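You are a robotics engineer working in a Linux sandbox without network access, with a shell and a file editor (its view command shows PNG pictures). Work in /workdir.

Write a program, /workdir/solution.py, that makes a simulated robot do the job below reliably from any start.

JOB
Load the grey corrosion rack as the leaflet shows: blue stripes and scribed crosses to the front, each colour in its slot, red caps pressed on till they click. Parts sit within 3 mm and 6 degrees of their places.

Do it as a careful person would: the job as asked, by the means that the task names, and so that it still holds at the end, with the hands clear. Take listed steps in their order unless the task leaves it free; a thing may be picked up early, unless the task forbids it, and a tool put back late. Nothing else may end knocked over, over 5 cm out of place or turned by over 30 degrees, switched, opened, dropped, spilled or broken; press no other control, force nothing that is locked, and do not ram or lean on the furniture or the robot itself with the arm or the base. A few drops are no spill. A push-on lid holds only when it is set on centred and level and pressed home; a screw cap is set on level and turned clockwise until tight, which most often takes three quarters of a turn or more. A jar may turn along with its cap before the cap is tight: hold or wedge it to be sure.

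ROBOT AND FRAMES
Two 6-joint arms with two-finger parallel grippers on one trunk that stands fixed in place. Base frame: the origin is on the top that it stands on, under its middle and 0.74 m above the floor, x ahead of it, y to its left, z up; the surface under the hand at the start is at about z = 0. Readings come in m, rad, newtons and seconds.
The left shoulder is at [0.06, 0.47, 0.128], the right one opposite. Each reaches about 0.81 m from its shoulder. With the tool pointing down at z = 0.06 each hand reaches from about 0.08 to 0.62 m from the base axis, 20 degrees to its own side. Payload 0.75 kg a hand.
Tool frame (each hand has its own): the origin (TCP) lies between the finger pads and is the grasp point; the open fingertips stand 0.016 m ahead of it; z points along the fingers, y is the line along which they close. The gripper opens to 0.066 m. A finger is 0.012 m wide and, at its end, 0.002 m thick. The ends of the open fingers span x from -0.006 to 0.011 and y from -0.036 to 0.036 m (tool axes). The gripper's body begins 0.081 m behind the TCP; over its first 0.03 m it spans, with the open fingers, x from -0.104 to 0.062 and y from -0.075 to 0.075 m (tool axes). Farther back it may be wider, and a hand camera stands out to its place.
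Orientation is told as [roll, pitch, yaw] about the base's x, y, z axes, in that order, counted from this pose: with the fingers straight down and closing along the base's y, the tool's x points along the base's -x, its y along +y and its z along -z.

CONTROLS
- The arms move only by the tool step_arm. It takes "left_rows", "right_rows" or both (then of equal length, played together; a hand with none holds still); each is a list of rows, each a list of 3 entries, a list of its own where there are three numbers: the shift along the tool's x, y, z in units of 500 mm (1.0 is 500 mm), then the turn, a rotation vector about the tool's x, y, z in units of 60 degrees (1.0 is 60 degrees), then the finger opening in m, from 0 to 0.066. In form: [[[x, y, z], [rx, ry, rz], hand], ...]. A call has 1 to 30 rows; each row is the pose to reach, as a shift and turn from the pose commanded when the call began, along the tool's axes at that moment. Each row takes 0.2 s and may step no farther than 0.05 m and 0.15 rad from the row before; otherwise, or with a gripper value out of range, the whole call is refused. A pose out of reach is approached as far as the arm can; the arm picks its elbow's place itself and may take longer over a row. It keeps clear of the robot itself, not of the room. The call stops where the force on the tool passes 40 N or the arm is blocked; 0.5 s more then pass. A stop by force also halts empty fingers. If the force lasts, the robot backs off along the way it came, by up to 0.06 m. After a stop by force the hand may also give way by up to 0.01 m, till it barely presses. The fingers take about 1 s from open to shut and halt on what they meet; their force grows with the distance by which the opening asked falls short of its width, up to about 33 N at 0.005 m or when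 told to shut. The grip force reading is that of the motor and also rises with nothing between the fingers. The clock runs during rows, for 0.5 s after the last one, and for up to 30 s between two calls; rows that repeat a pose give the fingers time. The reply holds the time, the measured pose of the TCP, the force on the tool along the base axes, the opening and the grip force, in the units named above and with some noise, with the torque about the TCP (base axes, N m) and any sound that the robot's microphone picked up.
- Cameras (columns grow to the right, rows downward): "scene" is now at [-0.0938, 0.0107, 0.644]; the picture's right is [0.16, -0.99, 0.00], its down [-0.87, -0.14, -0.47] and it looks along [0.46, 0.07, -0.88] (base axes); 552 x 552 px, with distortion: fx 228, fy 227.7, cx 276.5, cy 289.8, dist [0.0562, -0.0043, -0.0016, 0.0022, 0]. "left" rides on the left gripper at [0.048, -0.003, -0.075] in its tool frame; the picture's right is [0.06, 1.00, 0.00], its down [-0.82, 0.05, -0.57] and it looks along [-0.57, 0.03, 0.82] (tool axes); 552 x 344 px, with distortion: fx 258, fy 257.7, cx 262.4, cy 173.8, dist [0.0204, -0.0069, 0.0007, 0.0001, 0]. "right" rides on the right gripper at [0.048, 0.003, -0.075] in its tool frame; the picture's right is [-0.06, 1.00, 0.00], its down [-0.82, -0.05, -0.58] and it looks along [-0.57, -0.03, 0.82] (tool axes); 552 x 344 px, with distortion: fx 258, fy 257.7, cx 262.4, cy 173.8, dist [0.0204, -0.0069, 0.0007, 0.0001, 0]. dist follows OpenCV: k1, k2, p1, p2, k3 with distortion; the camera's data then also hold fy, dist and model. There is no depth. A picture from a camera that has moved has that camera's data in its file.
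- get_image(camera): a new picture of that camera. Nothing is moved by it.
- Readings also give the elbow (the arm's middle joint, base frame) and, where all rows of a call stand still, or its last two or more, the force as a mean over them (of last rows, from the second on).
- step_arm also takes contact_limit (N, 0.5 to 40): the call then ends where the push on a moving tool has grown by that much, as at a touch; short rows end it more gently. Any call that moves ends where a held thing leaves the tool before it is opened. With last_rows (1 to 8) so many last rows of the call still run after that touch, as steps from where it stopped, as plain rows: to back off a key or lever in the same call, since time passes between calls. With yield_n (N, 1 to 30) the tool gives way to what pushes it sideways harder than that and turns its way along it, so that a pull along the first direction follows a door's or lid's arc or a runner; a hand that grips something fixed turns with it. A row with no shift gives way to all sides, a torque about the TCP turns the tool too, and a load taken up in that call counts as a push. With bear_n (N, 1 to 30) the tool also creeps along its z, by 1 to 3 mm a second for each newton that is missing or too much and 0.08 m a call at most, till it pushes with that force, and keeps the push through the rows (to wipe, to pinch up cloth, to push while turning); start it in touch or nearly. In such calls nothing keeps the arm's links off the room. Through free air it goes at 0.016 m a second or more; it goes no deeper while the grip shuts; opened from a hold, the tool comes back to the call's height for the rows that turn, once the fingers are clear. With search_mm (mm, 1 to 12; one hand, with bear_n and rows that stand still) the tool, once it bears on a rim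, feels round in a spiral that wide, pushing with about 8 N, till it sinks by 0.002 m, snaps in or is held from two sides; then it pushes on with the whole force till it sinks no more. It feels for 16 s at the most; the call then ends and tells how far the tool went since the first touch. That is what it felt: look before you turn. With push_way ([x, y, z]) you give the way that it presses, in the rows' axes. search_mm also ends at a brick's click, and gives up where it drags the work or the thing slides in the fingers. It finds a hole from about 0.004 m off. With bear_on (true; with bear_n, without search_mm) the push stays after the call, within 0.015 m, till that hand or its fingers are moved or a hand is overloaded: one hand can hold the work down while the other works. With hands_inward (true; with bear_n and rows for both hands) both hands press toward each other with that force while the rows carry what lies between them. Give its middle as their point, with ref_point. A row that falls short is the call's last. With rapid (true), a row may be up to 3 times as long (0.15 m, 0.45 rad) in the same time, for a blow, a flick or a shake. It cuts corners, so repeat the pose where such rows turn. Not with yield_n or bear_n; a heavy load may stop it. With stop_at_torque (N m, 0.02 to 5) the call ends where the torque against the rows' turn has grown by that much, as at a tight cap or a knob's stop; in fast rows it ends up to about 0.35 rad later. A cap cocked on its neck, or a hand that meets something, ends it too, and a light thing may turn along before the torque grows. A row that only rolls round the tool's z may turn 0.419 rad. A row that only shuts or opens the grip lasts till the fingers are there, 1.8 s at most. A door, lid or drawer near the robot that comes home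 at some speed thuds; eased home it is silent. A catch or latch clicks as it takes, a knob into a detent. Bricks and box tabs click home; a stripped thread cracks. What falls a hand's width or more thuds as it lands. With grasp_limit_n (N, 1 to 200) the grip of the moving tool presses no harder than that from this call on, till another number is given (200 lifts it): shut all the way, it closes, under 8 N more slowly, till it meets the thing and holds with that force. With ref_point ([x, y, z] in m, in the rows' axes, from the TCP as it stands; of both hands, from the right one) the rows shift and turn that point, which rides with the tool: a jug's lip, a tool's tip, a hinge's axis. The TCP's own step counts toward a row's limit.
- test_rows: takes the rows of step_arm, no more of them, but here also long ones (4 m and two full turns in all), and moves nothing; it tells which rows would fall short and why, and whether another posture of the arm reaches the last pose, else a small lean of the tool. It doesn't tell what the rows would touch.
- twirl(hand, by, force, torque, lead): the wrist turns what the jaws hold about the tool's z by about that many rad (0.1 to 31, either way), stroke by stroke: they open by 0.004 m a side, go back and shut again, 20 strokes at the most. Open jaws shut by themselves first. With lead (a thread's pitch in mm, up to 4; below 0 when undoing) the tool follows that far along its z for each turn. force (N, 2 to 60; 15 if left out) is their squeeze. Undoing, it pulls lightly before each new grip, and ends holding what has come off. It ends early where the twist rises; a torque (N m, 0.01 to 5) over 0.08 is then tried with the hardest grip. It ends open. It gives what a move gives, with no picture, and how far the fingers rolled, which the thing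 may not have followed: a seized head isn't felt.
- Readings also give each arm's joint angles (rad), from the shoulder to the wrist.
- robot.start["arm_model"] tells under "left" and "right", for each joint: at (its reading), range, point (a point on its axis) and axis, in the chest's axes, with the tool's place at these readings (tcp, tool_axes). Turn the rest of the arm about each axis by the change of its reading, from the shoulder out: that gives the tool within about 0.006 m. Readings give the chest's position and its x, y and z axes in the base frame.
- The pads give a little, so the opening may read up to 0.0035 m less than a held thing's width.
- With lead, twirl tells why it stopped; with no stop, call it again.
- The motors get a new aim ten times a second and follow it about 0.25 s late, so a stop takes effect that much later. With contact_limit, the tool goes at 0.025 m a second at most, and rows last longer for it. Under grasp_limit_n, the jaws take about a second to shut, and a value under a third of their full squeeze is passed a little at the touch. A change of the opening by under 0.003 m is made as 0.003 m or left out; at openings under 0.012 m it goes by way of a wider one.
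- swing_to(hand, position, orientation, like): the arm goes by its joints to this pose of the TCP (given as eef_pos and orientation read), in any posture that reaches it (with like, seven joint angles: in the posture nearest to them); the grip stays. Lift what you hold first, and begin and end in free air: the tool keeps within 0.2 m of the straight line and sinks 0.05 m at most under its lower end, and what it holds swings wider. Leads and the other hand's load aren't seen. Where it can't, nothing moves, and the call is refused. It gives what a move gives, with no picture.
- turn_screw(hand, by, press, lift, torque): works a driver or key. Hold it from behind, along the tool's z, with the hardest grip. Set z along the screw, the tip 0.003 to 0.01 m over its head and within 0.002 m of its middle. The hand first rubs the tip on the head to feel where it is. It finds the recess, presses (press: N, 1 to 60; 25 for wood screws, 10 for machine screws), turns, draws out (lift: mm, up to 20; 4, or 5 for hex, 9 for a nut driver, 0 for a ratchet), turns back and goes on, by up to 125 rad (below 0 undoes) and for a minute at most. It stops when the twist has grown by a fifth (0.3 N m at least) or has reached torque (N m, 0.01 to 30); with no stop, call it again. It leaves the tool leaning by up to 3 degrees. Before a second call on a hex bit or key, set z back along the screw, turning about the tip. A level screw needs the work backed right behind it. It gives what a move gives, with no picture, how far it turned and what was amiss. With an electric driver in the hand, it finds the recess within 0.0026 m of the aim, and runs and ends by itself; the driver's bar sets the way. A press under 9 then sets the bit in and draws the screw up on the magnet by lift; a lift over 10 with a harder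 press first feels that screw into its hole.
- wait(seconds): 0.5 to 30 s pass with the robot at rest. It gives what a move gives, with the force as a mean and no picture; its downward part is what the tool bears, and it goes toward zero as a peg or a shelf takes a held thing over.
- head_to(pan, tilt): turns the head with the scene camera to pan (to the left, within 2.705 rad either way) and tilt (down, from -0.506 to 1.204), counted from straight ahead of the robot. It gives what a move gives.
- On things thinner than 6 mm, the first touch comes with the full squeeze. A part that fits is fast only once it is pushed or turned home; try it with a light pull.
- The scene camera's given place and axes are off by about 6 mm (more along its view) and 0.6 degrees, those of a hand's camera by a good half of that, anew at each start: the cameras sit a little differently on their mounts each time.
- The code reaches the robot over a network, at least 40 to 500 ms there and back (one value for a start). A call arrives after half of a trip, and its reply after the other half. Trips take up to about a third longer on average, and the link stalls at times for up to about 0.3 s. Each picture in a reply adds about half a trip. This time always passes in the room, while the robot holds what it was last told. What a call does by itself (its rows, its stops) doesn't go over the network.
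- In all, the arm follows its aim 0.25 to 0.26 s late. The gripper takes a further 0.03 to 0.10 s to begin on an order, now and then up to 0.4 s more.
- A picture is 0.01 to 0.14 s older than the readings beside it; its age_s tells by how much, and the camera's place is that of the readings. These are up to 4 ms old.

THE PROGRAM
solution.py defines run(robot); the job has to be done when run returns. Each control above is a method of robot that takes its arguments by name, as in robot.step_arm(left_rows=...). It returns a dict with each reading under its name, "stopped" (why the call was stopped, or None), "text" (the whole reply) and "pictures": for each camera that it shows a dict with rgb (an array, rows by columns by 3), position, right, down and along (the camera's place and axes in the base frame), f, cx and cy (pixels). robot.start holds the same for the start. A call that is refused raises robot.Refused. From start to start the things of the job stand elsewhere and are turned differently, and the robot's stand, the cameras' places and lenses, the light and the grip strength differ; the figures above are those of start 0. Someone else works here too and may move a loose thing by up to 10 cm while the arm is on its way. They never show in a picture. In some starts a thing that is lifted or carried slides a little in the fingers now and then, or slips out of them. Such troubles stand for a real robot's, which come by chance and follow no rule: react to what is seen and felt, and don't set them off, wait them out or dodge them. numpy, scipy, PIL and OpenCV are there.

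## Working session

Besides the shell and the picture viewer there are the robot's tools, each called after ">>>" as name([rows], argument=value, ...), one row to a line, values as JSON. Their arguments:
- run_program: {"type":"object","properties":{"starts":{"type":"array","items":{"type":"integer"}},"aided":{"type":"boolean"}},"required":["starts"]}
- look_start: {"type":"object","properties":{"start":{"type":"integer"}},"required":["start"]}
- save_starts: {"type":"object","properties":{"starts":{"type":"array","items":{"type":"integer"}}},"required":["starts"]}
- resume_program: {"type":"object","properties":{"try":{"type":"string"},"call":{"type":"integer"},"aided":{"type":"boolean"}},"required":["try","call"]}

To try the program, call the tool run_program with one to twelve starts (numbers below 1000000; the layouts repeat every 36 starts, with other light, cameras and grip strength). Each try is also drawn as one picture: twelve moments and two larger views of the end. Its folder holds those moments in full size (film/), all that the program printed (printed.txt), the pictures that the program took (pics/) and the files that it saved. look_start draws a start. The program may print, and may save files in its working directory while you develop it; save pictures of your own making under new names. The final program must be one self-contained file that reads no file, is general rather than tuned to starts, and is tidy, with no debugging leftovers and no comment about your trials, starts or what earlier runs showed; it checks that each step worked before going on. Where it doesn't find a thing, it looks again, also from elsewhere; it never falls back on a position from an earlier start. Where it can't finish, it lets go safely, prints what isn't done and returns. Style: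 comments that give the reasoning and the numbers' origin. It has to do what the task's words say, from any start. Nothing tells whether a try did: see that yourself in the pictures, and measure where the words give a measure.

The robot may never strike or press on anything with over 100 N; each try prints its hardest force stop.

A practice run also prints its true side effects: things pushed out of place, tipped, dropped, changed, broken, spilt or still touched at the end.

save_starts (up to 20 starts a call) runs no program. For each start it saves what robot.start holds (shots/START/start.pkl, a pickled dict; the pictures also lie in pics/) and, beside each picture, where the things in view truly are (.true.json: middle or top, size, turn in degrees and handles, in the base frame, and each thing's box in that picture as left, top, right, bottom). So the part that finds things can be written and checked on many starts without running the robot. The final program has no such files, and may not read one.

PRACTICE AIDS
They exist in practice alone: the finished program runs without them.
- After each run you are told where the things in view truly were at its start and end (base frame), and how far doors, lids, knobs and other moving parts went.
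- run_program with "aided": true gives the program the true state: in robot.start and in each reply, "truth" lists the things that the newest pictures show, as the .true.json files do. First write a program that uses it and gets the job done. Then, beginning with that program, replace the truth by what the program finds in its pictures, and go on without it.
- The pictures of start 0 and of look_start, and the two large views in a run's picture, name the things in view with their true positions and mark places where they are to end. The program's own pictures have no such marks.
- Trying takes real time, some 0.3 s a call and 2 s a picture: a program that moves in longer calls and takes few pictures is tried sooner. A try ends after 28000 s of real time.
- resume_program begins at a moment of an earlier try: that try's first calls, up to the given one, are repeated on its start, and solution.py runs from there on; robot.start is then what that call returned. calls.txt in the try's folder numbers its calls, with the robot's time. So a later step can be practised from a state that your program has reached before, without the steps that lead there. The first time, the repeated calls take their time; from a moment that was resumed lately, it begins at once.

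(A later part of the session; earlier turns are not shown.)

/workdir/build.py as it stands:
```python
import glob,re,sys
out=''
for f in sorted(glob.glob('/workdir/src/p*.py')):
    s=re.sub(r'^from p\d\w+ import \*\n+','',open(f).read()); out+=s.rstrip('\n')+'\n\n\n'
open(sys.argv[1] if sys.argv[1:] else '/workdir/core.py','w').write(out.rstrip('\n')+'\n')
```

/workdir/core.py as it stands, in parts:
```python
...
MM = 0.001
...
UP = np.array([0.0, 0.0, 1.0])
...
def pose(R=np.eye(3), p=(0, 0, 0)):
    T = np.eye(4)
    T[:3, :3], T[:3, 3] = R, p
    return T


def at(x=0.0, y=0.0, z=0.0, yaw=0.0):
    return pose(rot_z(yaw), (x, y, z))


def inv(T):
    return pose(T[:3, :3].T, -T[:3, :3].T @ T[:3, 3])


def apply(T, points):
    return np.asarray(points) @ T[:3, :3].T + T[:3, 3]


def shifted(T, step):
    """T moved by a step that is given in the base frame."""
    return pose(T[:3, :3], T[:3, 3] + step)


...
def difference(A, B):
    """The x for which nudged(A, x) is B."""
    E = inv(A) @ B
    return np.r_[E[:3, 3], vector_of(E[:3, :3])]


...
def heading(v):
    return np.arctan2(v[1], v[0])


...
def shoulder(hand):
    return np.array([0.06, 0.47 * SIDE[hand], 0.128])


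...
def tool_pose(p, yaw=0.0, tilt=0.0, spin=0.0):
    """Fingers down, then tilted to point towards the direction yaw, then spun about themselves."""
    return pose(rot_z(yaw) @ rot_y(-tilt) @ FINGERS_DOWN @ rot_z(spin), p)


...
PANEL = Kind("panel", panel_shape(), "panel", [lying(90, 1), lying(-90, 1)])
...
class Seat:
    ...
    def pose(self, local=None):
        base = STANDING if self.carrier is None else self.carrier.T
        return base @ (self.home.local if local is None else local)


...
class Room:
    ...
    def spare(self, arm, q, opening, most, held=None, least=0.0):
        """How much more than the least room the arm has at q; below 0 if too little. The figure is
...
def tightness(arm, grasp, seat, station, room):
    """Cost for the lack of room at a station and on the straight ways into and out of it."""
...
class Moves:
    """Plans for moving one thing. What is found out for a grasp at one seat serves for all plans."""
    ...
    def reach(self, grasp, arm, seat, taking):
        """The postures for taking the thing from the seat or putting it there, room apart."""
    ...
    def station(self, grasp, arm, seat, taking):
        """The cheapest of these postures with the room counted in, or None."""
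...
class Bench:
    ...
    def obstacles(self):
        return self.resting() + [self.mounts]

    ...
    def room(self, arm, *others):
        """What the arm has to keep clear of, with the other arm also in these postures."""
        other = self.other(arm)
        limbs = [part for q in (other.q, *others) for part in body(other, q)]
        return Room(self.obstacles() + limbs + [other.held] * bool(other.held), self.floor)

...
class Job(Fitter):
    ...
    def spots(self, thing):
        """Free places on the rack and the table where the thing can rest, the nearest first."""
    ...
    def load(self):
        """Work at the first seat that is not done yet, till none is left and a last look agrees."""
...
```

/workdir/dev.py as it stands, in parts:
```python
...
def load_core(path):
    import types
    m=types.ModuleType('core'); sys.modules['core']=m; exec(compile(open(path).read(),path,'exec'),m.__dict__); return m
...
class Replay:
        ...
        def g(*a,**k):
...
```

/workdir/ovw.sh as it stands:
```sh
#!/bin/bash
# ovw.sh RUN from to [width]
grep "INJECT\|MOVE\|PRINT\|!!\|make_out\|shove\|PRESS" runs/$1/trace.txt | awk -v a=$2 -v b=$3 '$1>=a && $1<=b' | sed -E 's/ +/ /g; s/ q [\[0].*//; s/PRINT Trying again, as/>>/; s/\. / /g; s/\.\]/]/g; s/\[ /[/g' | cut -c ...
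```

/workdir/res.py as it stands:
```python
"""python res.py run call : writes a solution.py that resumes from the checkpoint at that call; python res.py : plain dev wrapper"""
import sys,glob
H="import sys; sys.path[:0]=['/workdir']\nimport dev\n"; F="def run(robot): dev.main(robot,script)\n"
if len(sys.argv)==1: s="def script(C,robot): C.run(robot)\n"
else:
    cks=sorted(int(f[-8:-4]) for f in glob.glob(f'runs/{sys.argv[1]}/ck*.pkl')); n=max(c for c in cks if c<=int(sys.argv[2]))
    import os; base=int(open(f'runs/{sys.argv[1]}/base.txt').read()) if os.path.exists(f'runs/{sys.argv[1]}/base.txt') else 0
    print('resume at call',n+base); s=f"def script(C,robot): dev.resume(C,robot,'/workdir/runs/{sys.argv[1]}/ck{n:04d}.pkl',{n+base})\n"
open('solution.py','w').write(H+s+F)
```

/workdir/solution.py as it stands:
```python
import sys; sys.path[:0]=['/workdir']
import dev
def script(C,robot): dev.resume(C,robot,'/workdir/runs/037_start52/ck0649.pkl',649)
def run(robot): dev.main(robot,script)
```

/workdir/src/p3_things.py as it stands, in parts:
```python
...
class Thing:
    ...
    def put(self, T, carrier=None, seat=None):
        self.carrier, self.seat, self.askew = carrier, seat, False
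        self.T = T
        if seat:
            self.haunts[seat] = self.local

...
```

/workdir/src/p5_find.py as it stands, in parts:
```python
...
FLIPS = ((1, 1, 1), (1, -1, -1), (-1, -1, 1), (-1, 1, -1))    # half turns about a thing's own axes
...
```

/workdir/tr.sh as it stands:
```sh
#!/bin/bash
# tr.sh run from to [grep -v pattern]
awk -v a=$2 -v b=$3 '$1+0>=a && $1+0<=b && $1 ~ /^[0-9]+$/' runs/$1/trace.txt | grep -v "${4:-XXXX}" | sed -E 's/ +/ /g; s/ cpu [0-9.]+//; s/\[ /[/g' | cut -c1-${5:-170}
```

```bash
cd /workdir; cat > t.py <<'E'
import dev,numpy as np,sys,time
C=dev.load_core('core.py')
j,a=dev.load(C,sys.argv[1])
arm=j.arms[0]; t=arm.held; print(t,t.middle*1e3); np.set_printoptions(precision=3)
print(t.local); print(arm.grasp.local); print(arm.T)
sp=j.spots(t); print(len(sp))
m=C.Moves(j.arms,t,j.obstacles()); g,_=m.in_hand[0]
print(sum(bool(m.reach(g,arm,s,False)) for s in sp))
for s in sp:
    if m.reach(g,arm,s,False):
        st=m.reach(g,arm,s,False)[0]; print(s.pose()[:3,3],round(st.cost,1),m.room.spare(arm,st.q,g.opening,0.008,least=-1)*1e3, C.tightness(arm,g,s,st,m.room))
E
python t.py runs/040_start52/ck0026.pkl | head -40; python -c "
import cv2
im=cv2.imread('runs/040_start52/ov/0025.jpg'); cv2.imwrite('v/a.png',cv2.resize(im,None,fx=.7,fy=.7))"; grep -n "def orient" -A32 src/p5_find.py;  grep -n "def crossed" -A22 src/p5_find.py
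```

```text
red panel [361.9  99.6 243.5]
[[-0.006 -0.     1.    -0.008]
 [ 0.     1.    -0.    -0.   ]
 [-1.    -0.    -0.006  0.016]
 [ 0.     0.     0.     1.   ]]
[[ 0.    -0.    -1.     0.066]
 [-0.    -1.     0.     0.   ]
 [-1.     0.    -0.     0.017]
 [ 0.     0.     0.     1.   ]]
[[-0.458 -0.463 -0.759  0.388]
 [ 0.526  0.547 -0.651  0.094]
 [ 0.716 -0.698 -0.007  0.222]
 [ 0.     0.     0.     1.   ]]
200
89
[ 0.2   -0.038  0.001] 0.0 -0.37975339700735977 inf
[ 0.2   -0.078  0.001] 0.1 -0.3795639075249561 inf
[0.2   0.077 0.001] 0.4 -0.3798674705852664 inf
[0.2   0.082 0.001] 0.0 -0.37987223595006014 inf
[0.323 0.2   0.001] 0.3 -0.3798598693011989 inf
[0.398 0.2   0.001] 0.0 -0.37988437340800507 inf
[ 0.2   -0.043  0.001] 0.4 -0.37966508003849314 inf
[0.2   0.117 0.001] 0.4 -0.37985433149779557 inf
[ 0.122 -0.     0.001] 0.2 -27.100145385401312 inf
[0.443 0.2   0.001] 0.3 -0.37984420456964535 inf
[0.333 0.267 0.001] 0.4 -0.8601915352598514 inf
[0.16  0.077 0.001] 0.4 -0.3798639470409941 inf
[ 0.2   -0.003  0.001] 0.4 -0.37979827137343347 inf
[ 0.187 -0.027  0.001] 0.0 -0.37979174094648427 inf
[0.198 0.12  0.001] 0.1 -0.379880019385158 inf
[ 0.16  -0.078  0.001] 0.0 -0.3796159331269943 inf
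[0.2   0.197 0.001] 0.3 -0.37980129329129525 inf
[0.323 0.24  0.001] 0.3 -0.3798400307843696 inf
[0.373 0.267 0.001] 0.4 -0.3798468038016833 inf
[ 0.187 -0.107  0.001] 1.4 -0.3793255508436643 inf
[0.427 0.267 0.001] 0.1 -0.37988877086728373 inf
[0.2   0.002 0.001] 0.0 -0.3798336549876665 inf
[0.122 0.04  0.001] 0.2 -15.998987632745862 inf
[0.363 0.24  0.001] 0.3 -0.37985886915969114 inf
[0.373 0.213 0.001] 0.2 -0.3798808466604826 inf
318:def orient(views, thing, things):
319-    """Four poses of a panel or a bar have the same outline; take the one that agrees with its marks."""
320-    centred, results = thing.T @ at(*thing.shape.middle), []
321-    marked = crossed if thing.kind is PANEL else slotted
322-    for flip in FLIPS:
323-        thing.T = centred @ pose(np.diag(flip)) @ at(*-thing.shape.middle)
324-        evidence = np.nansum([marked(view, thing, things) for view in views])
325-        results.append((evidence + 0.02 * thing.T[2, 2] + 0.01 * min(flip), thing.T))
326-    thing.T = max(results, key=lambda result: result[0])[1]
327-
328-
329-def read_panel(view, panel, others):
330-    """Read a standing panel's colour, and turn its frame so that the cross is at its front."""
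331-    x = np.sign(apply(inv(panel.T), view.eye)[0])
332-    shares = [sample(view, view.colours[name], panel, plain_spots(x), others) for name in PANEL_COLOURS]
333-    cross = crossed(view, panel, others, x)
334-    if not np.max(shares) > 0.4 or np.isnan(cross):
335-        return False
336-    panel.colour = PANEL_COLOURS[np.argmax(shares)]
337-    if (cross > 0) != (x < 0):
338-        panel.T = panel.T @ at(yaw=np.pi)
339-    return True
297:def crossed(view, panel, others, x=-1):
298-    """Above 0 if this face of the panel shows the cross, below 0 if it is plain, nan if the picture
299-    cannot tell. The cross is the only thing on a panel that has much blue in it."""
300-    if x * unit(view.eye - panel.middle) @ panel.T[:3, 0] < 0.25:
301-        return np.nan
302-    cross = [(x, 0.73 * s * d, 46.5 + d) for s, d in product((1, -1), range(-16, 17, 2))]
303-    blue, others = cv2.dilate(view.rgb[..., 2], np.ones((3, 3))), others + view.limbs
304-    return sample(view, blue, panel, cross, others) / sample(view, blue, panel, plain_spots(x), others) - 1.25
305-
306-
307-def slotted(view, bar, others):
308-    """Above 0 if the bar's top shows its slots, below 0 if it is plain, nan if the picture cannot
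309-    tell. In shade the slots differ from the rest by only 10 %, but a plain face is even to 3 %."""
310-    if unit(view.eye - bar.middle) @ bar.T[:3, 2] < 0.25:
311-        return np.nan
312-    slots = np.array([(x, y + d, 22) for x, y, d in product((-1, 2), SLOT_Y, range(-20, 21, 4))])
313-    (front, middle, rear), blue = ([samples(view, image, bar, slots + (x, 0, 0), others + view.limbs) for x in (-7, 0, 7)]
314-                                   for image in (np.log(view.rgb.sum(-1) + 12), view.colours["blue"]))
315-    return average(np.abs(middle - (front + rear) / 2) - np.max(blue, 0)) - 0.06
316-
317-
318-def orient(views, thing, things):
319-    """Four poses of a panel or a bar have the same outline; take the one that agrees with its marks."""
```

View /workdir/v/a.png

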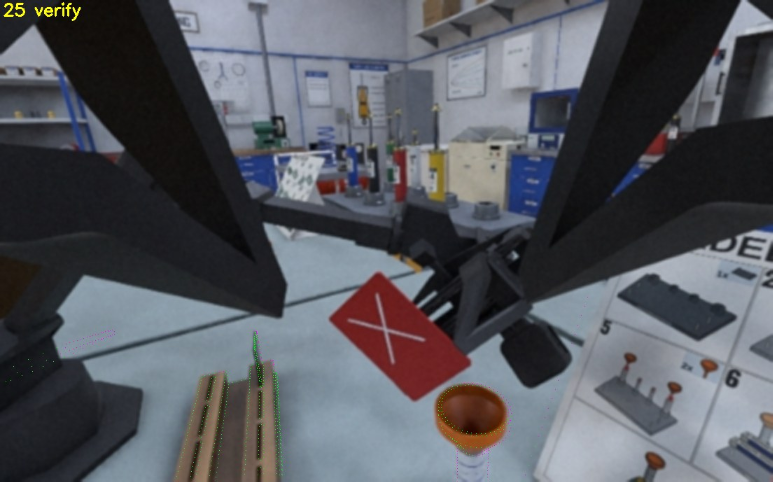

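```bash
cd /workdir; python pa.py <<'E'
@@ 6
    tool, spare = T @ inv(grasp.local), 8 * MM
====
    tool, spare = T @ inv(grasp.local), 8 * MM
    if seat.kind is PANEL and not station.place.depth:
        tool = shifted(tool, UP * 2 * MM)       # round a flat panel, the fingertips may touch the top
@@ 9
        """Lower the held thing, just as it hangs, onto the nearest free spot of the table."""
        thing, room = arm.held, self.room(arm)
        lowest = min(apply(thing.T, thing.shape.corners)[:, 2].min(), arm.T[2, 3] - 0.02)
        for x, y in sorted(product(np.arange(-0.3, 0.31, 0.05), repeat=2), key=np.linalg.norm):
            T = shifted(arm.T, (x, y, 1 * MM - lowest))
====
        """Lower the held thing onto the nearest free spot of the table: just as it hangs, or else
        with the fingers straight down."""
        thing, room, here = arm.held, self.room(arm), arm.T[:3, 3]
        steps = sorted(product(np.arange(-0.3, 0.31, 0.05), repeat=2), key=np.linalg.norm)
        for tool, (x, y) in product((arm.T, tool_pose(here, heading(here - shoulder(arm.hand)))), steps):
            lowest = min(apply(tool @ thing.local, thing.shape.corners)[:, 2].min(), here[2] - 0.02)
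            T = shifted(tool, (x, y, 1 * MM - lowest))
E
python res.py 040_start52 25
```

```text
resume at call 674
```

>>> resume_program(try="040_start52", call=674)

```text
start 52: the program ran to its end; ended at 1847 s after 171 calls; force stops 0; side effects: none; picture: runs/041_start52/film.png
truly, at the start (base frame, m): slotted bar middle [0.393, 0.401, 0.011], turned 89.0 degrees; slotted bar middle [0.505, 0.372, 0.011], turned -98.0 degrees; scribed panel middle [0.312, 0.42, 0.051], turned -100.0 degrees; scribed panel middle [0.249, 0.43, 0.051], turned -100.0 degrees; scribed panel middle [0.292, 0.301, 0.051], turned -100.0 degrees; scribed panel middle [0.229, 0.312, 0.051], turned -100.0 degrees; scribed panel middle [0.282, 0.242, 0.051], turned -100.0 degrees; scribed panel middle [0.219, 0.253, 0.051], turned -100.0 degrees; scribed panel middle [0.302, 0.361, 0.051], turned -100.0 degrees; scribed panel middle [0.239, 0.371, 0.051], turned -100.0 degrees; rod sample middle [0.278, -0.368, 0.057], turned -92.0 degrees; measuring tube middle [0.441, -0.302, 0.06], turned -92.0 degrees; fog funnel middle [0.369, -0.425, 0.046], turned 64.0 degrees; rod sample middle [0.276, -0.418, 0.057], turned -92.0 degrees; measuring tube middle [0.437, -0.398, 0.06], turned -92.0 degrees; fog funnel middle [0.138, -0.046, 0.036], turned -2.0 degrees
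truly, at the end (base frame, m): slotted bar middle [0.288, -0.005, 0.034], turned -90.0 degrees; slotted bar middle [0.354, -0.005, 0.034], turned -90.0 degrees; scribed panel middle [0.298, 0.084, 0.064], turned -90.0 degrees; scribed panel middle [0.363, -0.096, 0.064], turned -90.0 degrees; scribed panel middle [0.298, -0.036, 0.064], turned -90.0 degrees; scribed panel middle [0.298, -0.095, 0.064], turned -90.0 degrees; scribed panel middle [0.364, 0.084, 0.064], turned -90.0 degrees; scribed panel middle [0.363, 0.025, 0.064], turned -90.0 degrees; scribed panel middle [0.363, -0.036, 0.064], turned -90.0 degrees; scribed panel middle [0.298, 0.024, 0.064], turned -90.0 degrees; rod sample middle [0.43, 0.03, 0.07], turned -15.0 degrees; measuring tube middle [0.43, 0.107, 0.073], turned 1.0 degrees; fog funnel middle [0.43, -0.117, 0.121], turned 103.0 degrees; rod sample middle [0.43, -0.04, 0.07], turned -59.0 degrees; measuring tube middle [0.43, -0.117, 0.073], turned -59.0 degrees; fog funnel middle [0.43, 0.107, 0.121], turned 15.0 degrees
Trying again, as the red panel was taken by the wrong end. x1; Trying again, as the red panel has slid in the fingers. x1; The rack is loaded. x1
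```

```bash
cd /workdir; ./ovw.sh 041_start52 0 200 150; ./ovw.sh 037_start46 130 360 150; ./tr.sh 037_start46 140 150 'xxx' 150
```

```text
 0 0 MOVE left red panel [379 80 217] -> [363 200 1] cost 1.9 (g0.0 pick 0.0 put 1.9) slant 90 cam high open 64 depth 0
 24 1488 shove red panel -> None cpu 0.1
 28 1494 MOVE left red panel [437 232 1] -> [213 251 14] cost 8.6 (g5.4 pick 1.6 put 1.6) slant 90 cam low open 64 depth 17
 44 1543 >> the red panel was taken by the wrong end.
 45 1545 MOVE left red panel [380 81 220] -> [200 -38 1] cost 1.5 (g0.0 pick 0.0 put 1.5) slant 91 cam high open 64 depth 0
 61 1596 MOVE left red panel [201 -39 1] -> [213 251 14] cost 9.8 (g6.5 pick 2.2 put 1.0) slant 75 cam low open 58 depth 17
 83 1660 >> the red panel has slid in the fingers.
 84 1663 MOVE left red panel [217 250 48] -> [286 298 14] cost 3.7 (g0.0 pick 0.0 put 3.7) slant 69 cam low open 58 depth 17
 104 1695 MOVE left red panel [286 300 14] -> [279 25 30] cost 0.2 (g0.0 pick 0.2 put 0.1) slant 0 cam high open 28 depth 15
 134 1758 MOVE left black panel [308 418 14] -> [279 85 29] cost 0.9 (g0.0 pick 0.1 put 0.7) slant 0 cam high open 28 depth 9
 171 1846 PRINT The rack is loaded.
 140 250 MOVE left cap [283 -129 10] -> [432 133 104] cost 2.0 (g1.4 pick 0.6 put 0.0) slant 30 cam low open 29 depth 12
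 145 265 >> the cap lies otherwise than it seemed.
 145 265 MOVE left cap [289 -133 10] -> [432 133 104] cost 2.7 (g1.8 pick 0.8 put 0.1) slant 30 cam high open 29 depth 12
 173 314 PRESS
 186 335 !! step_arm None snap
 188 337 MOVE right cap [286 -190 17] -> [432 64 103] cost 5.8 (g3.0 pick 2.5 put 0.3) slant 60 cam low open 29 depth 12
 220 397 PRESS
 233 419 !! step_arm None snap
 235 421 MOVE left tube [446 -148 10] -> [431 211 22] cost 2.9 (g2.2 pick 0.3 put 0.3) slant 60 cam low open 42 depth 28
 240 433 >> the tube lies otherwise than it seemed.
 240 433 MOVE left tube [457 -152 10] -> [431 211 22] cost 4.8 (g3.5 pick 0.9 put 0.4) slant 75 cam low open 42 depth 28
 244 439 >> the tube lies otherwise than it seemed.
 244 439 MOVE left tube [451 -148 10] -> [431 211 22] cost 4.2 (g2.6 pick 1.4 put 0.2) slant 60 cam high open 42 depth 28
 272 497 MOVE right tube [451 -247 10] -> [432 -13 23] cost 0.2 (g0.1 pick 0.0 put 0.1) slant 15 cam low open 42 depth 28
 301 545 MOVE left funnel [129 -279 0] -> [431 210 84] cost 4.0 (g2.2 pick 1.5 put 0.3) slant 60 cam low open 66 depth 38
 306 559 >> the funnel is not where it was.
 314 577 MOVE left funnel [129 -279 0] -> [431 210 84] cost 4.4 (g3.0 pick 1.2 put 0.2) slant 60 cam high open 66 depth 38
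 320 593 >> the funnel lies otherwise than it seemed.
 320 593 MOVE right funnel [131 -286 0] -> [360 -152 10] cost 0.0 (g0.0 pick 0.0 put 0.0) slant 0 cam high open 66 depth 25
 325 604 >> the funnel lies otherwise than it seemed.
 325 604 MOVE left funnel [128 -278 1] -> [431 210 84] cost 4.7 (g3.5 pick 0.8 put 0.4) slant 75 cam low open 66 depth 38
 331 618 >> the funnel is not where it was.
 339 635 MOVE right funnel [129 -279 1] -> [360 -152 10] cost 0.0 (g0.0 pick 0.0 put 0.0) slant 0 cam high open 66 depth 25
 351 664 !! step_arm stopped in row 20 (right hand): the held thing left the tool; the commanded pose is now the measured one thud
 351 664 >> the right arm was stopped: stopped in row 20 (right hand): the held thing left the tool; the commanded pose is now the measured one.
 140 250 fit rack 2v 0.87 [0.2 -0.1 -0.2 -0. -0. 0. ]
 140 250 fit rack 1v 0.84 [0. -0. -0.2 -0. -0. -0. ]
 140 250 fit rack 1v 0.88 [0. 0. -0.2 0. -0. 0. ]
 140 250 fit rod 2v 0.73 [-0. 0.4 -0.1 0.5 -0. -0. ]
 140 250 fit rod 2v 0.59 [-0. 0. -0.7 0. -2.1 -0. ]
 140 250 sits rod 0.73 askew False
 140 250 verify rod -> None
 140 250 choose 
 140 250 MOVE left cap [283. -129. 10.] -> [432. 133. 104.] cost 2.0 (g1.4 pick 0.6 put 0.0) slant 30 cam low open 29 depth 12 q [-1.2 0.8 1.1 -0.1 0.
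 142 260 fingers 29 -> 29.0
 145 265 recognise cap 1.75 [288.8 -133.1 10. ] [-0. 0. 1.]
 145 265 fit cap 1v 0.89 [-0. 0. 0. -0. -0. -0.]
 145 265 recognise cap 1.75 [288.8 -133.1 10. ] [-0. 0. 1.]
 145 265 fit cap 1v 0.89 [-0. 0. 0. -0. -0. -0.]
 145 265 fit cap 1v 0.89 [-0. 0.1 0.1 -0. -0. -0. ]
 145 265 look_again cap -> True
 145 265 PRINT Trying again, as the cap lies otherwise than it seemed.
 145 265 RECOVER
 145 265 choose 
 145 265 MOVE left cap [289. -133. 10.] -> [432. 133. 104.] cost 2.7 (g1.8 pick 0.8 put 0.1) slant 30 cam high open 29 depth 12 q [-1.1 0.9 0.9 -0.4 1
 146 269 fingers 29 -> 29.0
 149 276 recognise cap 1.50 [287.6 -130.8 10. ] [0. 0. 1.]
 149 276 fit cap 1v 0.77 [0.1 0.5 -0. -0. 0. 0. ]
 149 276 fit cap 1v 0.77 [-0. -0. -0. -0. 0. -0.]
 149 276 look_again cap -> True
 150 278 line [0.6 1.7 -1.6] 5mrad gap 29.0 ~
```

```bash
cd /workdir; grep -n "FLIPS" src/*.py; python pa.py <<'E'
@@ 5
def orient(views, thing, things):
...
    thing.T = max(results, key=lambda result: result[0])[1]
====
def flips(thing):
    """The four poses of a panel or a bar that have the same outline, its present one first."""
    centred = thing.T @ at(*thing.shape.middle)
    return [centred @ pose(np.diag(flip)) @ at(*-thing.shape.middle) for flip in FLIPS]


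def orient(views, thing, things):
    """Give a panel or a bar the one of its flips that agrees best with its marks."""
    marked, results = crossed if thing.kind is PANEL else slotted, []
    for thing.T in flips(thing):
        evidence = np.nansum([marked(view, thing, things) for view in views])
        results.append((evidence + 0.02 * thing.T[2, 2] + 0.02 * (not results), thing.T))
@@ 7
                thing.put(*before)
                return False
====
                thing.put(*before)
                return False
            if not thing.kind.turned:
                thing.T = min(flips(thing), key=lambda T: np.linalg.norm(difference(before[0], T)[3:]))
E
sed -n '/^def flips/,/^def read_panel/p' src/p5_find.py; grep -n "Kind(" src/p3_things.py | cut -c1-170; python smoke.py 024_start12 | tail -1; python res.py
```

```text
src/p5_find.py:12:FLIPS = ((1, 1, 1), (1, -1, -1), (-1, -1, 1), (-1, 1, -1))    # half turns about a thing's own axes
src/p5_find.py:206:            yield from (pose(turns[k] * flip, middles[k]) @ at(*-shape.middle) for flip in FLIPS[:4 - 2 * thing.kind.turned])
src/p5_find.py:322:    for flip in FLIPS:
def flips(thing):
    """The four poses of a panel or a bar that have the same outline, its present one first."""
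    centred = thing.T @ at(*thing.shape.middle)
    return [centred @ pose(np.diag(flip)) @ at(*-thing.shape.middle) for flip in FLIPS]


def orient(views, thing, things):
    """Give a panel or a bar the one of its flips that agrees best with its marks."""
    marked, results = crossed if thing.kind is PANEL else slotted, []
    for thing.T in flips(thing):
        evidence = np.nansum([marked(view, thing, things) for view in views])
        results.append((evidence + 0.02 * thing.T[2, 2] + 0.02 * (not results), thing.T))
    thing.T = max(results, key=lambda result: result[0])[1]


def read_panel(view, panel, others):
244:RACK = Kind("rack", rack_shape(), "grey", swivel=45)
245:TRAY = Kind("tray", tray_shape(), "cream", swivel=80)
246:STAND = Kind("stand", stand_shape(), "wood or panel", swivel=80)
247:LEAFLET = Kind("leaflet", leaflet_shape(), "white", [lying(30, 7)], swivel=45)
248:BAR = Kind("bar", bar_shape(), "white")
249:ROD = Kind("rod", rod_shape(), None, [STANDING, lying(90, 6)], turned=True)
250:CAP = Kind("cap", cap_shape(), "red", [STANDING, lying(90, 7.4)], turned=True)
251:TUBE = Kind("tube", tube_shape(), None, [STANDING, lying(90, 12)], turned=True)
252:FUNNEL = Kind("funnel", funnel_shape(), "orange", [STANDING, lying(69.6, 3.75)], turned=True)
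253:PANEL = Kind("panel", panel_shape(), "panel", [lying(90, 1), lying(-90, 1)])
380:FINGERS = {side: Kind("finger", finger_shape(side), "black") for side in (1, -1)}
381:HAND = Kind("hand", hand_shape(), "black")
382:FOREARM_LINK = Kind("forearm", Shape().cone(0, 0, -30, 35, 300), "black")
383:UPPER_LINK = Kind("upper arm", Shape().cone(30, 0, 0, 55, 300), "black")
384:MOUNTS = Kind("mounts", mount_shape(), "black")
END 79 wanted swing_to None
```

>>> run_program(starts=[56,57,58,59,60,61,62,63])

```text
start 56: the program ran to its end; ended at 1292 s after 763 calls; force stops 0; side effects: none; picture: runs/042_start56/film.png
truly, at the start (base frame, m): slotted bar middle [0.39, 0.216, 0.011], turned -79.0 degrees; slotted bar middle [0.538, 0.255, 0.011], turned -87.0 degrees; scribed panel middle [0.267, 0.288, 0.051], turned -82.0 degrees; scribed panel middle [0.204, 0.279, 0.051], turned -82.0 degrees; scribed panel middle [0.284, 0.17, 0.051], turned -82.0 degrees; scribed panel middle [0.221, 0.161, 0.051], turned -82.0 degrees; scribed panel middle [0.293, 0.11, 0.051], turned -82.0 degrees; scribed panel middle [0.229, 0.101, 0.051], turned -82.0 degrees; scribed panel middle [0.276, 0.229, 0.051], turned -82.0 degrees; scribed panel middle [0.212, 0.22, 0.051], turned -82.0 degrees; rod sample middle [0.311, -0.43, 0.057], turned -81.0 degrees; measuring tube middle [0.458, -0.333, 0.06], turned -81.0 degrees; fog funnel middle [0.367, -0.548, 0.036], turned -164.0 degrees; rod sample middle [0.318, -0.479, 0.057], turned -81.0 degrees; measuring tube middle [0.472, -0.428, 0.06], turned -81.0 degrees; fog funnel middle [0.163, -0.318, 0.036], turned 110.0 degrees
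truly, at the end (base frame, m): slotted bar middle [0.354, -0.105, 0.034], turned -90.0 degrees; slotted bar middle [0.288, -0.105, 0.034], turned -90.0 degrees; scribed panel middle [0.363, -0.135, 0.064], turned -90.0 degrees; scribed panel middle [0.297, -0.075, 0.064], turned -90.0 degrees; scribed panel middle [0.297, -0.135, 0.064], turned -90.0 degrees; scribed panel middle [0.363, -0.074, 0.064], turned -90.0 degrees; scribed panel middle [0.363, -0.014, 0.064], turned -90.0 degrees; scribed panel middle [0.297, -0.195, 0.064], turned -90.0 degrees; scribed panel middle [0.298, -0.015, 0.064], turned -90.0 degrees; scribed panel middle [0.363, -0.195, 0.064], turned -90.0 degrees; rod sample middle [0.43, -0.14, 0.07], turned -53.0 degrees; measuring tube middle [0.43, -0.217, 0.073], turned -77.0 degrees; fog funnel middle [0.43, 0.007, 0.121], turned -73.0 degrees; rod sample middle [0.43, -0.07, 0.07], turned 0.0 degrees; measuring tube middle [0.43, 0.007, 0.073], turned -33.0 degrees; fog funnel middle [0.43, -0.217, 0.12], turned 77.0 degrees
Trying again, as the red panel has slid in the fingers. x1; Trying again, as the green panel has slid in the fingers. x2; Trying again, as the green panel is not where it was. x2; The rack is loaded. x1

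start 57: the program ran to its end; ended at 1341 s after 770 calls; force stops 0; side effects: none; picture: runs/042_start57/film.png
truly, at the start (base frame, m): slotted bar middle [0.421, 0.258, 0.011], turned -107.0 degrees; slotted bar middle [0.637, 0.264, 0.011], turned -56.0 degrees; scribed panel middle [0.261, 0.333, 0.051], turned -72.0 degrees; scribed panel middle [0.201, 0.313, 0.051], turned -72.0 degrees; scribed panel middle [0.299, 0.219, 0.051], turned -72.0 degrees; scribed panel middle [0.238, 0.199, 0.051], turned -72.0 degrees; scribed panel middle [0.318, 0.162, 0.051], turned -72.0 degrees; scribed panel middle [0.257, 0.142, 0.051], turned -72.0 degrees; scribed panel middle [0.28, 0.276, 0.051], turned -72.0 degrees; scribed panel middle [0.219, 0.256, 0.051], turned -72.0 degrees; rod sample middle [0.324, -0.512, 0.057], turned -70.0 degrees; measuring tube middle [0.449, -0.389, 0.06], turned -70.0 degrees; fog funnel middle [0.187, -0.196, 0.036], turned -98.0 degrees; rod sample middle [0.341, -0.559, 0.057], turned -70.0 degrees; measuring tube middle [0.482, -0.48, 0.06], turned -70.0 degrees; fog funnel middle [0.143, -0.332, 0.036], turned -16.0 degrees
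truly, at the end (base frame, m): slotted bar middle [0.288, -0.105, 0.034], turned -90.0 degrees; slotted bar middle [0.354, -0.106, 0.034], turned -90.0 degrees; scribed panel middle [0.297, -0.014, 0.064], turned -90.0 degrees; scribed panel middle [0.363, -0.195, 0.064], turned -90.0 degrees; scribed panel middle [0.297, -0.135, 0.064], turned -90.0 degrees; scribed panel middle [0.297, -0.195, 0.064], turned -90.0 degrees; scribed panel middle [0.364, -0.015, 0.064], turned -90.0 degrees; scribed panel middle [0.364, -0.076, 0.064], turned -90.0 degrees; scribed panel middle [0.363, -0.136, 0.064], turned -90.0 degrees; scribed panel middle [0.297, -0.074, 0.064], turned -90.0 degrees; rod sample middle [0.43, -0.14, 0.07], turned -15.0 degrees; measuring tube middle [0.43, 0.007, 0.073], turned -29.0 degrees; fog funnel middle [0.43, 0.007, 0.12], turned -94.0 degrees; rod sample middle [0.43, -0.07, 0.07], turned 1.0 degrees; measuring tube middle [0.43, -0.217, 0.073], turned -31.0 degrees; fog funnel middle [0.43, -0.217, 0.121], turned -45.0 degrees
Trying again, as the red panel lies otherwise than it seemed. x1; The rack is loaded. x1

start 58: the program ran to its end; ended at 1514 s after 811 calls; force stops 0; side effects: none; picture: runs/042_start58/film.png
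truly, at the start (base frame, m): slotted bar middle [0.423, 0.245, 0.011], turned -88.0 degrees; slotted bar middle [0.496, 0.242, 0.011], turned -85.0 degrees; scribed panel middle [0.244, 0.315, 0.051], turned -63.0 degrees; scribed panel middle [0.186, 0.286, 0.051], turned -63.0 degrees; scribed panel middle [0.298, 0.208, 0.051], turned -63.0 degrees; scribed panel middle [0.24, 0.179, 0.051], turned -63.0 degrees; scribed panel middle [0.325, 0.154, 0.051], turned -63.0 degrees; scribed panel middle [0.267, 0.126, 0.051], turned -63.0 degrees; scribed panel middle [0.271, 0.261, 0.051], turned -63.0 degrees; scribed panel middle [0.213, 0.233, 0.051], turned -63.0 degrees; rod sample middle [0.28, -0.44, 0.057], turned -90.0 degrees; measuring tube middle [0.44, -0.367, 0.06], turned -90.0 degrees; fog funnel middle [0.624, -0.36, 0.036], turned -109.0 degrees; rod sample middle [0.28, -0.49, 0.057], turned -90.0 degrees; measuring tube middle [0.44, -0.463, 0.06], turned -90.0 degrees; fog funnel middle [0.411, -0.553, 0.036], turned -29.0 degrees
truly, at the end (base frame, m): slotted bar middle [0.288, -0.105, 0.034], turned -90.0 degrees; slotted bar middle [0.354, -0.105, 0.034], turned -90.0 degrees; scribed panel middle [0.298, -0.015, 0.064], turned -90.0 degrees; scribed panel middle [0.364, -0.195, 0.064], turned -90.0 degrees; scribed panel middle [0.297, -0.135, 0.064], turned -90.0 degrees; scribed panel middle [0.297, -0.195, 0.064], turned -90.0 degrees; scribed panel middle [0.364, -0.016, 0.064], turned -90.0 degrees; scribed panel middle [0.364, -0.076, 0.064], turned -90.0 degrees; scribed panel middle [0.364, -0.136, 0.064], turned -90.0 degrees; scribed panel middle [0.297, -0.076, 0.064], turned -90.0 degrees; rod sample middle [0.43,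 -0.14, 0.07], turned -44.0 degrees; measuring tube middle [0.43, -0.217, 0.073], turned -74.0 degrees; fog funnel middle [0.43, 0.007, 0.121], turned -81.0 degrees; rod sample middle [0.43, -0.07, 0.07], turned -15.0 degrees; measuring tube middle [0.43, 0.007, 0.073], turned -40.0 degrees; fog funnel middle [0.43, -0.217, 0.12], turned 16.0 degrees
Trying again, as the red panel has slid in the fingers. x1; Trying again, as the green panel lies otherwise than it seemed. x1; Trying again, as the green panel has slid in the fingers. x1; Trying again, as the yellow panel lies otherwise than it seemed. x1; Trying again, as the left arm was stopped: stopped in row 6 (left hand x1; Trying again, as the black panel has slid in the fingers. x1; The rack is loaded. x1

start 59: the program ran to its end; ended at 1014 s after 649 calls; force stops 0; side effects: none; picture: runs/042_start59/film.png
truly, at the start (base frame, m): slotted bar middle [0.331, 0.357, 0.011], turned 90.0 degrees; slotted bar middle [0.47, 0.264, 0.011], turned 90.0 degrees; scribed panel middle [0.249, 0.36, 0.051], turned -90.0 degrees; scribed panel middle [0.185, 0.36, 0.051], turned -90.0 degrees; scribed panel middle [0.249, 0.24, 0.051], turned -90.0 degrees; scribed panel middle [0.185, 0.24, 0.051], turned -90.0 degrees; scribed panel middle [0.25, 0.18, 0.051], turned -90.0 degrees; scribed panel middle [0.186, 0.18, 0.051], turned -90.0 degrees; scribed panel middle [0.249, 0.3, 0.051], turned -90.0 degrees; scribed panel middle [0.185, 0.3, 0.051], turned -90.0 degrees; rod sample middle [0.288, -0.419, 0.057], turned -95.0 degrees; measuring tube middle [0.454, -0.361, 0.06], turned -95.0 degrees; fog funnel middle [0.347, -0.307, 0.046], turned -2.0 degrees; rod sample middle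 [0.283, -0.469, 0.057], turned -95.0 degrees; measuring tube middle [0.445, -0.457, 0.06], turned -95.0 degrees; fog funnel middle [0.036, -0.242, 0.036], turned -61.0 degrees
truly, at the end (base frame, m): slotted bar middle [0.238, -0.056, 0.034], turned -90.0 degrees; slotted bar middle [0.304, -0.056, 0.034], turned -90.0 degrees; scribed panel middle [0.248, 0.035, 0.064], turned -90.0 degrees; scribed panel middle [0.247, -0.025, 0.064], turned -90.0 degrees; scribed panel middle [0.247, -0.086, 0.064], turned -90.0 degrees; scribed panel middle [0.247, -0.145, 0.064], turned -90.0 degrees; scribed panel middle [0.314, 0.034, 0.064], turned -90.0 degrees; scribed panel middle [0.314, -0.025, 0.064], turned -90.0 degrees; scribed panel middle [0.314, -0.085, 0.064], turned -90.0 degrees; scribed panel middle [0.313, -0.145, 0.064], turned -90.0 degrees; rod sample middle [0.38, -0.09, 0.07], turned -61.0 degrees; measuring tube middle [0.38, 0.057, 0.073], turned -46.0 degrees; fog funnel middle [0.38, 0.057, 0.12], turned 45.0 degrees; rod sample middle [0.38, -0.02, 0.07], turned -76.0 degrees; measuring tube middle [0.38, -0.167, 0.073], turned -61.0 degrees; fog funnel middle [0.38, -0.167, 0.12], turned -121.0 degrees
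Trying again, as the yellow panel lies otherwise than it seemed. x1; Trying again, as the black panel lies otherwise than it seemed. x2; The rack is loaded. x1

start 60: the program ran to its end; ended at 1385 s after 685 calls; force stops 1, the hardest at 40 N; side effects: none; picture: runs/042_start60/film.png
truly, at the start (base frame, m): slotted bar middle [0.385, 0.342, 0.011], turned -90.0 degrees; slotted bar middle [0.536, 0.347, 0.011], turned -81.0 degrees; scribed panel middle [0.243, 0.37, 0.051], turned -71.0 degrees; scribed panel middle [0.183, 0.349, 0.051], turned -71.0 degrees; scribed panel middle [0.283, 0.257, 0.051], turned -71.0 degrees; scribed panel middle [0.222, 0.236, 0.051], turned -71.0 degrees; scribed panel middle [0.302, 0.2, 0.051], turned -71.0 degrees; scribed panel middle [0.242, 0.179, 0.051], turned -71.0 degrees; scribed panel middle [0.263, 0.314, 0.051], turned -71.0 degrees; scribed panel middle [0.203, 0.293, 0.051], turned -71.0 degrees; rod sample middle [0.272, -0.364, 0.057], turned -91.0 degrees; measuring tube middle [0.433, -0.295, 0.06], turned -91.0 degrees; fog funnel middle [0.117, -0.142, 0.036], turned -44.0 degrees; rod sample middle [0.271, -0.414, 0.057], turned -91.0 degrees; measuring tube middle [0.431, -0.391, 0.06], turned -91.0 degrees; fog funnel middle [0.108, -0.31, 0.036], turned 147.0 degrees
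truly, at the end (base frame, m): slotted bar middle [0.249, -0.069, 0.034], turned -80.0 degrees; slotted bar middle [0.314, -0.057, 0.034], turned -80.0 degrees; scribed panel middle [0.242, 0.021, 0.064], turned -80.0 degrees; scribed panel middle [0.253, -0.038, 0.064], turned -80.0 degrees; scribed panel middle [0.263, -0.097, 0.064], turned -80.0 degrees; scribed panel middle [0.274, -0.157, 0.064], turned -80.0 degrees; scribed panel middle [0.308, 0.033, 0.064], turned -80.0 degrees; scribed panel middle [0.318, -0.026, 0.064], turned -80.0 degrees; scribed panel middle [0.328, -0.085, 0.064], turned -80.0 degrees; scribed panel middle [0.339, -0.144, 0.064], turned -80.0 degrees; rod sample middle [0.395, -0.078, 0.07], turned -50.0 degrees; measuring tube middle [0.409, -0.154, 0.073], turned -66.0 degrees; fog funnel middle [0.369, 0.067, 0.12], turned -6.0 degrees; rod sample middle [0.383, -0.009, 0.07], turned -78.0 degrees; measuring tube middle [0.369, 0.067, 0.073], turned -36.0 degrees; fog funnel middle [0.409, -0.154, 0.121], turned 126.0 degrees
Trying again, as the bar binds on a peg. x1; Trying again, as the right arm was stopped: stopped in row 3 (right ha x1; Trying again, as the bar has slid in the fingers. x1; The rack is loaded. x1

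start 61: the program ran to its end; ended at 1507 s after 842 calls; force stops 0; side effects: none; picture: runs/042_start61/film.png
truly, at the start (base frame, m): slotted bar middle [0.431, 0.272, 0.011], turned -90.0 degrees; slotted bar middle [0.593, 0.252, 0.011], turned 68.0 degrees; scribed panel middle [0.304, 0.328, 0.051], turned -95.0 degrees; scribed panel middle [0.24, 0.333, 0.051], turned -95.0 degrees; scribed panel middle [0.294, 0.208, 0.051], turned -95.0 degrees; scribed panel middle [0.23, 0.214, 0.051], turned -95.0 degrees; scribed panel middle [0.288, 0.148, 0.051], turned -95.0 degrees; scribed panel middle [0.225, 0.154, 0.051], turned -95.0 degrees; scribed panel middle [0.299, 0.268, 0.051], turned -95.0 degrees; scribed panel middle [0.235, 0.273, 0.051], turned -95.0 degrees; rod sample middle [0.324, -0.459, 0.057], turned -72.0 degrees; measuring tube middle [0.454, -0.341, 0.06], turned -72.0 degrees; fog funnel middle [0.181, -0.051, 0.036], turned -64.0 degrees; rod sample middle [0.339, -0.507, 0.057], turned -72.0 degrees; measuring tube middle [0.484, -0.432, 0.06], turned -72.0 degrees; fog funnel middle [0.153, -0.298, 0.036], turned -25.0 degrees
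truly, at the end (base frame, m): slotted bar middle [0.354, -0.105, 0.034], turned -90.0 degrees; slotted bar middle [0.288, -0.104, 0.034], turned -90.0 degrees; scribed panel middle [0.364, -0.134, 0.064], turned -90.0 degrees; scribed panel middle [0.364, -0.195, 0.064], turned -90.0 degrees; scribed panel middle [0.297, -0.135, 0.064], turned -90.0 degrees; scribed panel middle [0.297, -0.194, 0.064], turned -90.0 degrees; scribed panel middle [0.364, -0.014, 0.064], turned -90.0 degrees; scribed panel middle [0.364, -0.075, 0.064], turned -90.0 degrees; scribed panel middle [0.297, -0.015, 0.064], turned -90.0 degrees; scribed panel middle [0.297, -0.074, 0.064], turned -90.0 degrees; rod sample middle [0.43, -0.07, 0.07], turned -14.0 degrees; measuring tube middle [0.43, 0.007, 0.073], turned -45.0 degrees; fog funnel middle [0.43, 0.007, 0.121], turned -38.0 degrees; rod sample middle [0.43, -0.14, 0.07], turned -30.0 degrees; measuring tube middle [0.43, -0.217, 0.073], turned -29.0 degrees; fog funnel middle [0.43, -0.217, 0.12], turned -29.0 degrees
Trying again, as the left arm was stopped: stopped in row 8 (left hand x1; Trying again, as the funnel is not home in its seat. x1; The rack is loaded. x1

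start 62: the program ran to its end; ended at 1305 s after 781 calls; force stops 0; side effects: none; picture: runs/042_start62/film.png
truly, at the start (base frame, m): slotted bar middle [0.43, 0.268, 0.011], turned -91.0 degrees; slotted bar middle [0.481, 0.237, 0.011], turned -90.0 degrees; scribed panel middle [0.351, 0.282, 0.051], turned -116.0 degrees; scribed panel middle [0.293, 0.31, 0.051], turned -116.0 degrees; scribed panel middle [0.298, 0.174, 0.051], turned -116.0 degrees; scribed panel middle [0.241, 0.202, 0.051], turned -116.0 degrees; scribed panel middle [0.272, 0.12, 0.051], turned -116.0 degrees; scribed panel middle [0.215, 0.148, 0.051], turned -116.0 degrees; scribed panel middle [0.324, 0.228, 0.051], turned -116.0 degrees; scribed panel middle [0.267, 0.256, 0.051], turned -116.0 degrees; rod sample middle [0.368, -0.48, 0.057], turned -87.0 degrees; measuring tube middle [0.524, -0.398, 0.06], turned -87.0 degrees; fog funnel middle [0.181, -0.175, 0.036], turned -1.0 degrees; rod sample middle [0.371, -0.53, 0.057], turned -87.0 degrees; measuring tube middle [0.529, -0.494, 0.06], turned -87.0 degrees; fog funnel middle [0.462, -0.352, 0.046], turned -12.0 degrees
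truly, at the end (base frame, m): slotted bar middle [0.354, -0.104, 0.034], turned -90.0 degrees; slotted bar middle [0.288, -0.104, 0.034], turned -90.0 degrees; scribed panel middle [0.363, -0.135, 0.064], turned -90.0 degrees; scribed panel middle [0.363, -0.195, 0.064], turned -90.0 degrees; scribed panel middle [0.364, -0.014, 0.064], turned -90.0 degrees; scribed panel middle [0.298, -0.195, 0.064], turned -90.0 degrees; scribed panel middle [0.298, -0.134, 0.064], turned -90.0 degrees; scribed panel middle [0.364, -0.074, 0.064], turned -90.0 degrees; scribed panel middle [0.298, -0.015, 0.064], turned -90.0 degrees; scribed panel middle [0.298, -0.075, 0.064], turned -90.0 degrees; rod sample middle [0.43, -0.07, 0.07], turned -46.0 degrees; measuring tube middle [0.43, -0.217, 0.073], turned -60.0 degrees; fog funnel middle [0.43, -0.217, 0.12], turned -31.0 degrees; rod sample middle [0.43, -0.14, 0.07], turned -30.0 degrees; measuring tube middle [0.43, 0.008, 0.073], turned -31.0 degrees; fog funnel middle [0.43, 0.008, 0.12], turned 29.0 degrees
Trying again, as the left arm was stopped: stopped in row 5 (left hand x1; Trying again, as the right arm was stopped: stopped in row 8 (right ha x1; Trying again, as the right arm was stopped: stopped in row 6 (right ha x1; Trying again, as the yellow panel has slid in the fingers. x2; The rack is loaded. x1

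start 63: the program ran to its end; ended at 1052 s after 687 calls; force stops 0; side effects: none; picture: runs/042_start63/film.png
truly, at the start (base frame, m): slotted bar middle [0.378, 0.294, 0.011], turned -84.0 degrees; slotted bar middle [0.484, 0.274, 0.011], turned -91.0 degrees; scribed panel middle [0.29, 0.386, 0.051], turned -86.0 degrees; scribed panel middle [0.226, 0.381, 0.051], turned -86.0 degrees; scribed panel middle [0.299, 0.266, 0.051], turned -86.0 degrees; scribed panel middle [0.235, 0.261, 0.051], turned -86.0 degrees; scribed panel middle [0.304, 0.206, 0.051], turned -86.0 degrees; scribed panel middle [0.24, 0.201, 0.051], turned -86.0 degrees; scribed panel middle [0.295, 0.326, 0.051], turned -86.0 degrees; scribed panel middle [0.231, 0.321, 0.051], turned -86.0 degrees; rod sample middle [0.34, -0.366, 0.057], turned -90.0 degrees; measuring tube middle [0.5, -0.293, 0.06], turned -90.0 degrees; fog funnel middle [0.089, -0.211, 0.036], turned -61.0 degrees; rod sample middle [0.34, -0.416, 0.057], turned -90.0 degrees; measuring tube middle [0.5, -0.389, 0.06], turned -90.0 degrees; fog funnel middle [0.462, -0.519, 0.036], turned -3.0 degrees
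truly, at the end (base frame, m): slotted bar middle [0.288, -0.055, 0.034], turned -90.0 degrees; slotted bar middle [0.354, -0.055, 0.034], turned -90.0 degrees; scribed panel middle [0.297, 0.035, 0.064], turned -90.0 degrees; scribed panel middle [0.364, -0.146, 0.064], turned -90.0 degrees; scribed panel middle [0.297, -0.085, 0.064], turned -90.0 degrees; scribed panel middle [0.297, -0.145, 0.064], turned -90.0 degrees; scribed panel middle [0.363, 0.034, 0.064], turned -90.0 degrees; scribed panel middle [0.363, -0.026, 0.064], turned -90.0 degrees; scribed panel middle [0.363, -0.086, 0.064], turned -90.0 degrees; scribed panel middle [0.297, -0.024, 0.064], turned -90.0 degrees; rod sample middle [0.43, -0.09, 0.07], turned -59.0 degrees; measuring tube middle [0.43, -0.167, 0.073], turned -60.0 degrees; fog funnel middle [0.43, 0.057, 0.121], turned -2.0 degrees; rod sample middle [0.43, -0.02, 0.07], turned -74.0 degrees; measuring tube middle [0.43, 0.057, 0.073], turned -45.0 degrees; fog funnel middle [0.43, -0.167, 0.12], turned 58.0 degrees
Trying again, as the green panel has slid in the fingers. x1; The rack is loaded. x1
```

```bash
cd /workdir; grep -n "binds" runs/042_start60/trace.txt | cut -c1-60; n=$(grep "binds" runs/042_start60/trace.txt | head -1 | awk '{print $1}'); ./tr.sh 042_start60 $((n-32)) $((n+50)) 'fit\|recogn\|cpu' 150; echo;  ./tr.sh 037_start53 330 357 'fit\|recogn' 150
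```

```text
582: 355  696 PRINT Trying again, as the bar binds on a peg.
 323 631 line [1.7 -1.8 0.5] 5mrad gap 66.0 ~
 326 632 sits funnel 0.84 askew False
 335 650 MOVE left bar [536. 348. -0.] -> [305. -55. 23.] cost 4.3 (g2.5 pick 0.2 put 1.6) slant 20 cam low open 50 depth 29 q [-0.2 0.6 1.5 -0.4 1. 1
 337 659 fingers 50 -> 49.8
 341 667 line [1.3 0.8 2.2] 7mrad gap 49.8 ~
 342 669 line [0.5 0.1 0.9] 5mrad gap 49.8 
 343 671 fingers 0 -> 31.6
 344 673 line [-1.4 -0.5 -3.1] 13mrad gap 31.6 ~
 349 684 line [0.3 -0.2 1.4] 1mrad gap 31.6 
 350 688 line [1.1 -1.2 6.4] 10mrad gap 31.6 
 354 693 line [-0.5 0.1 -4.7] 7mrad gap 31.6 
 355 696 line [-1.4 0.3 -8. ] 11mrad gap 31.6 
 355 696 PRINT Trying again, as the bar binds on a peg.
 355 696 RECOVER
 356 698 fingers 50 -> 49.6
 372 759 MOVE right bar [303. -55. 41.] -> [304. -54. 23.] cost 1.8 (g0.0 pick 0.4 put 1.4) slant 0 cam high open 50 depth 29 q [1.1 0.6 1.3 -0.1 1.3 
 374 768 fingers 66 -> 65.6
 375 770 fingers 50 -> 50.4
 379 777 line [3. -1.9 0.4] 6mrad gap 50.4 ~
 380 780 line [-0.5 -0.5 1.6] 2mrad gap 50.4 
 381 782 fingers 0 -> 31.6
 382 784 line [-4.4 -4.5 -21.7] 52mrad gap 32.4 ~
 383 786 !! step_arm stopped in row 3 (right hand): the force on the tool passed its limit at 40 N (the readings are from after the stop); the command
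 383 786 PRINT Trying again, as the right arm was stopped: stopped in row 3 (right hand): the force on the tool passed its limit at 40 N (the readings
 383 786 RECOVER
 386 790 fingers 0 -> 31.6
 393 811 MOVE right bar [247. -552. 258.] -> [315. -56. 23.] cost 4.9 (g0.0 pick 0.0 put 0.9) slant 0 cam low open 50 depth 29 q 0 [1. 0.5 1.4 -0. 1.2
 398 824 PRINT Trying again, as the bar has slid in the fingers.
 398 824 RECOVER
 399 828 fingers 0 -> 31.6
 399 828 MOVE right bar [313. -57. 64.] -> [314. -57. 23.] cost 9.2 (g0.0 pick 0.0 put 1.2) slant 0 cam high open 50 depth 29 q 0 [1. 0.5 1.4 -0. 1.2 
 404 837 line [1.2 -2.6 -2.5] 7mrad gap 31.6 
 405 838 line [1.3 0.7 0. ] 7mrad gap 31.6 

 330 538 inspect bar -> True
 333 541 inspect bar -> True
 333 541 choose 
 333 541 MOVE left bar [504. 217. 0.] -> [289. -108. 23.] cost 1.3 (g1.1 pick 0.1 put 0.1) slant 20 cam low open 50 depth 29 q [-0.4 0.5 1.5 -0.4 1. 1
 335 550 fingers 50 -> 50.0
 338 554 look_again bar -> True
 339 556 line [0.6 0.4 0. ] 3mrad gap 50.0 ~
 340 558 line [1. 0.9 -0. ] 1mrad gap 50.0 
 341 560 line [0.3 0.6 -0.4] 2mrad gap 50.0 
 342 561 fingers 0 -> 31.5
 343 562 line [-2.6 -0.4 -4.3] 12mrad gap 31.5 ~
 347 569 measure_held -> False
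 348 573 line [-1.7 -1.2 0.8] 2mrad gap 31.5 
 349 574 line [-1.6 -1.2 0.2] 2mrad gap 31.5 
 350 576 line [-0.1 -0.5 -0.3] 1mrad gap 31.5 
 351 579 line [0.7 -1.2 9.4] 8mrad gap 31.5 
 354 580 measure_held -> False
 355 583 line [0.5 -2.2 -0.8] 3mrad gap 31.5 
 356 585 line [-0.4 0.3 -6.5] 13mrad gap 31.5 
 356 585 PRINT Trying again, as the bar binds on a peg.
 356 585 RECOVER
 357 586 fingers 50 -> 49.5
```

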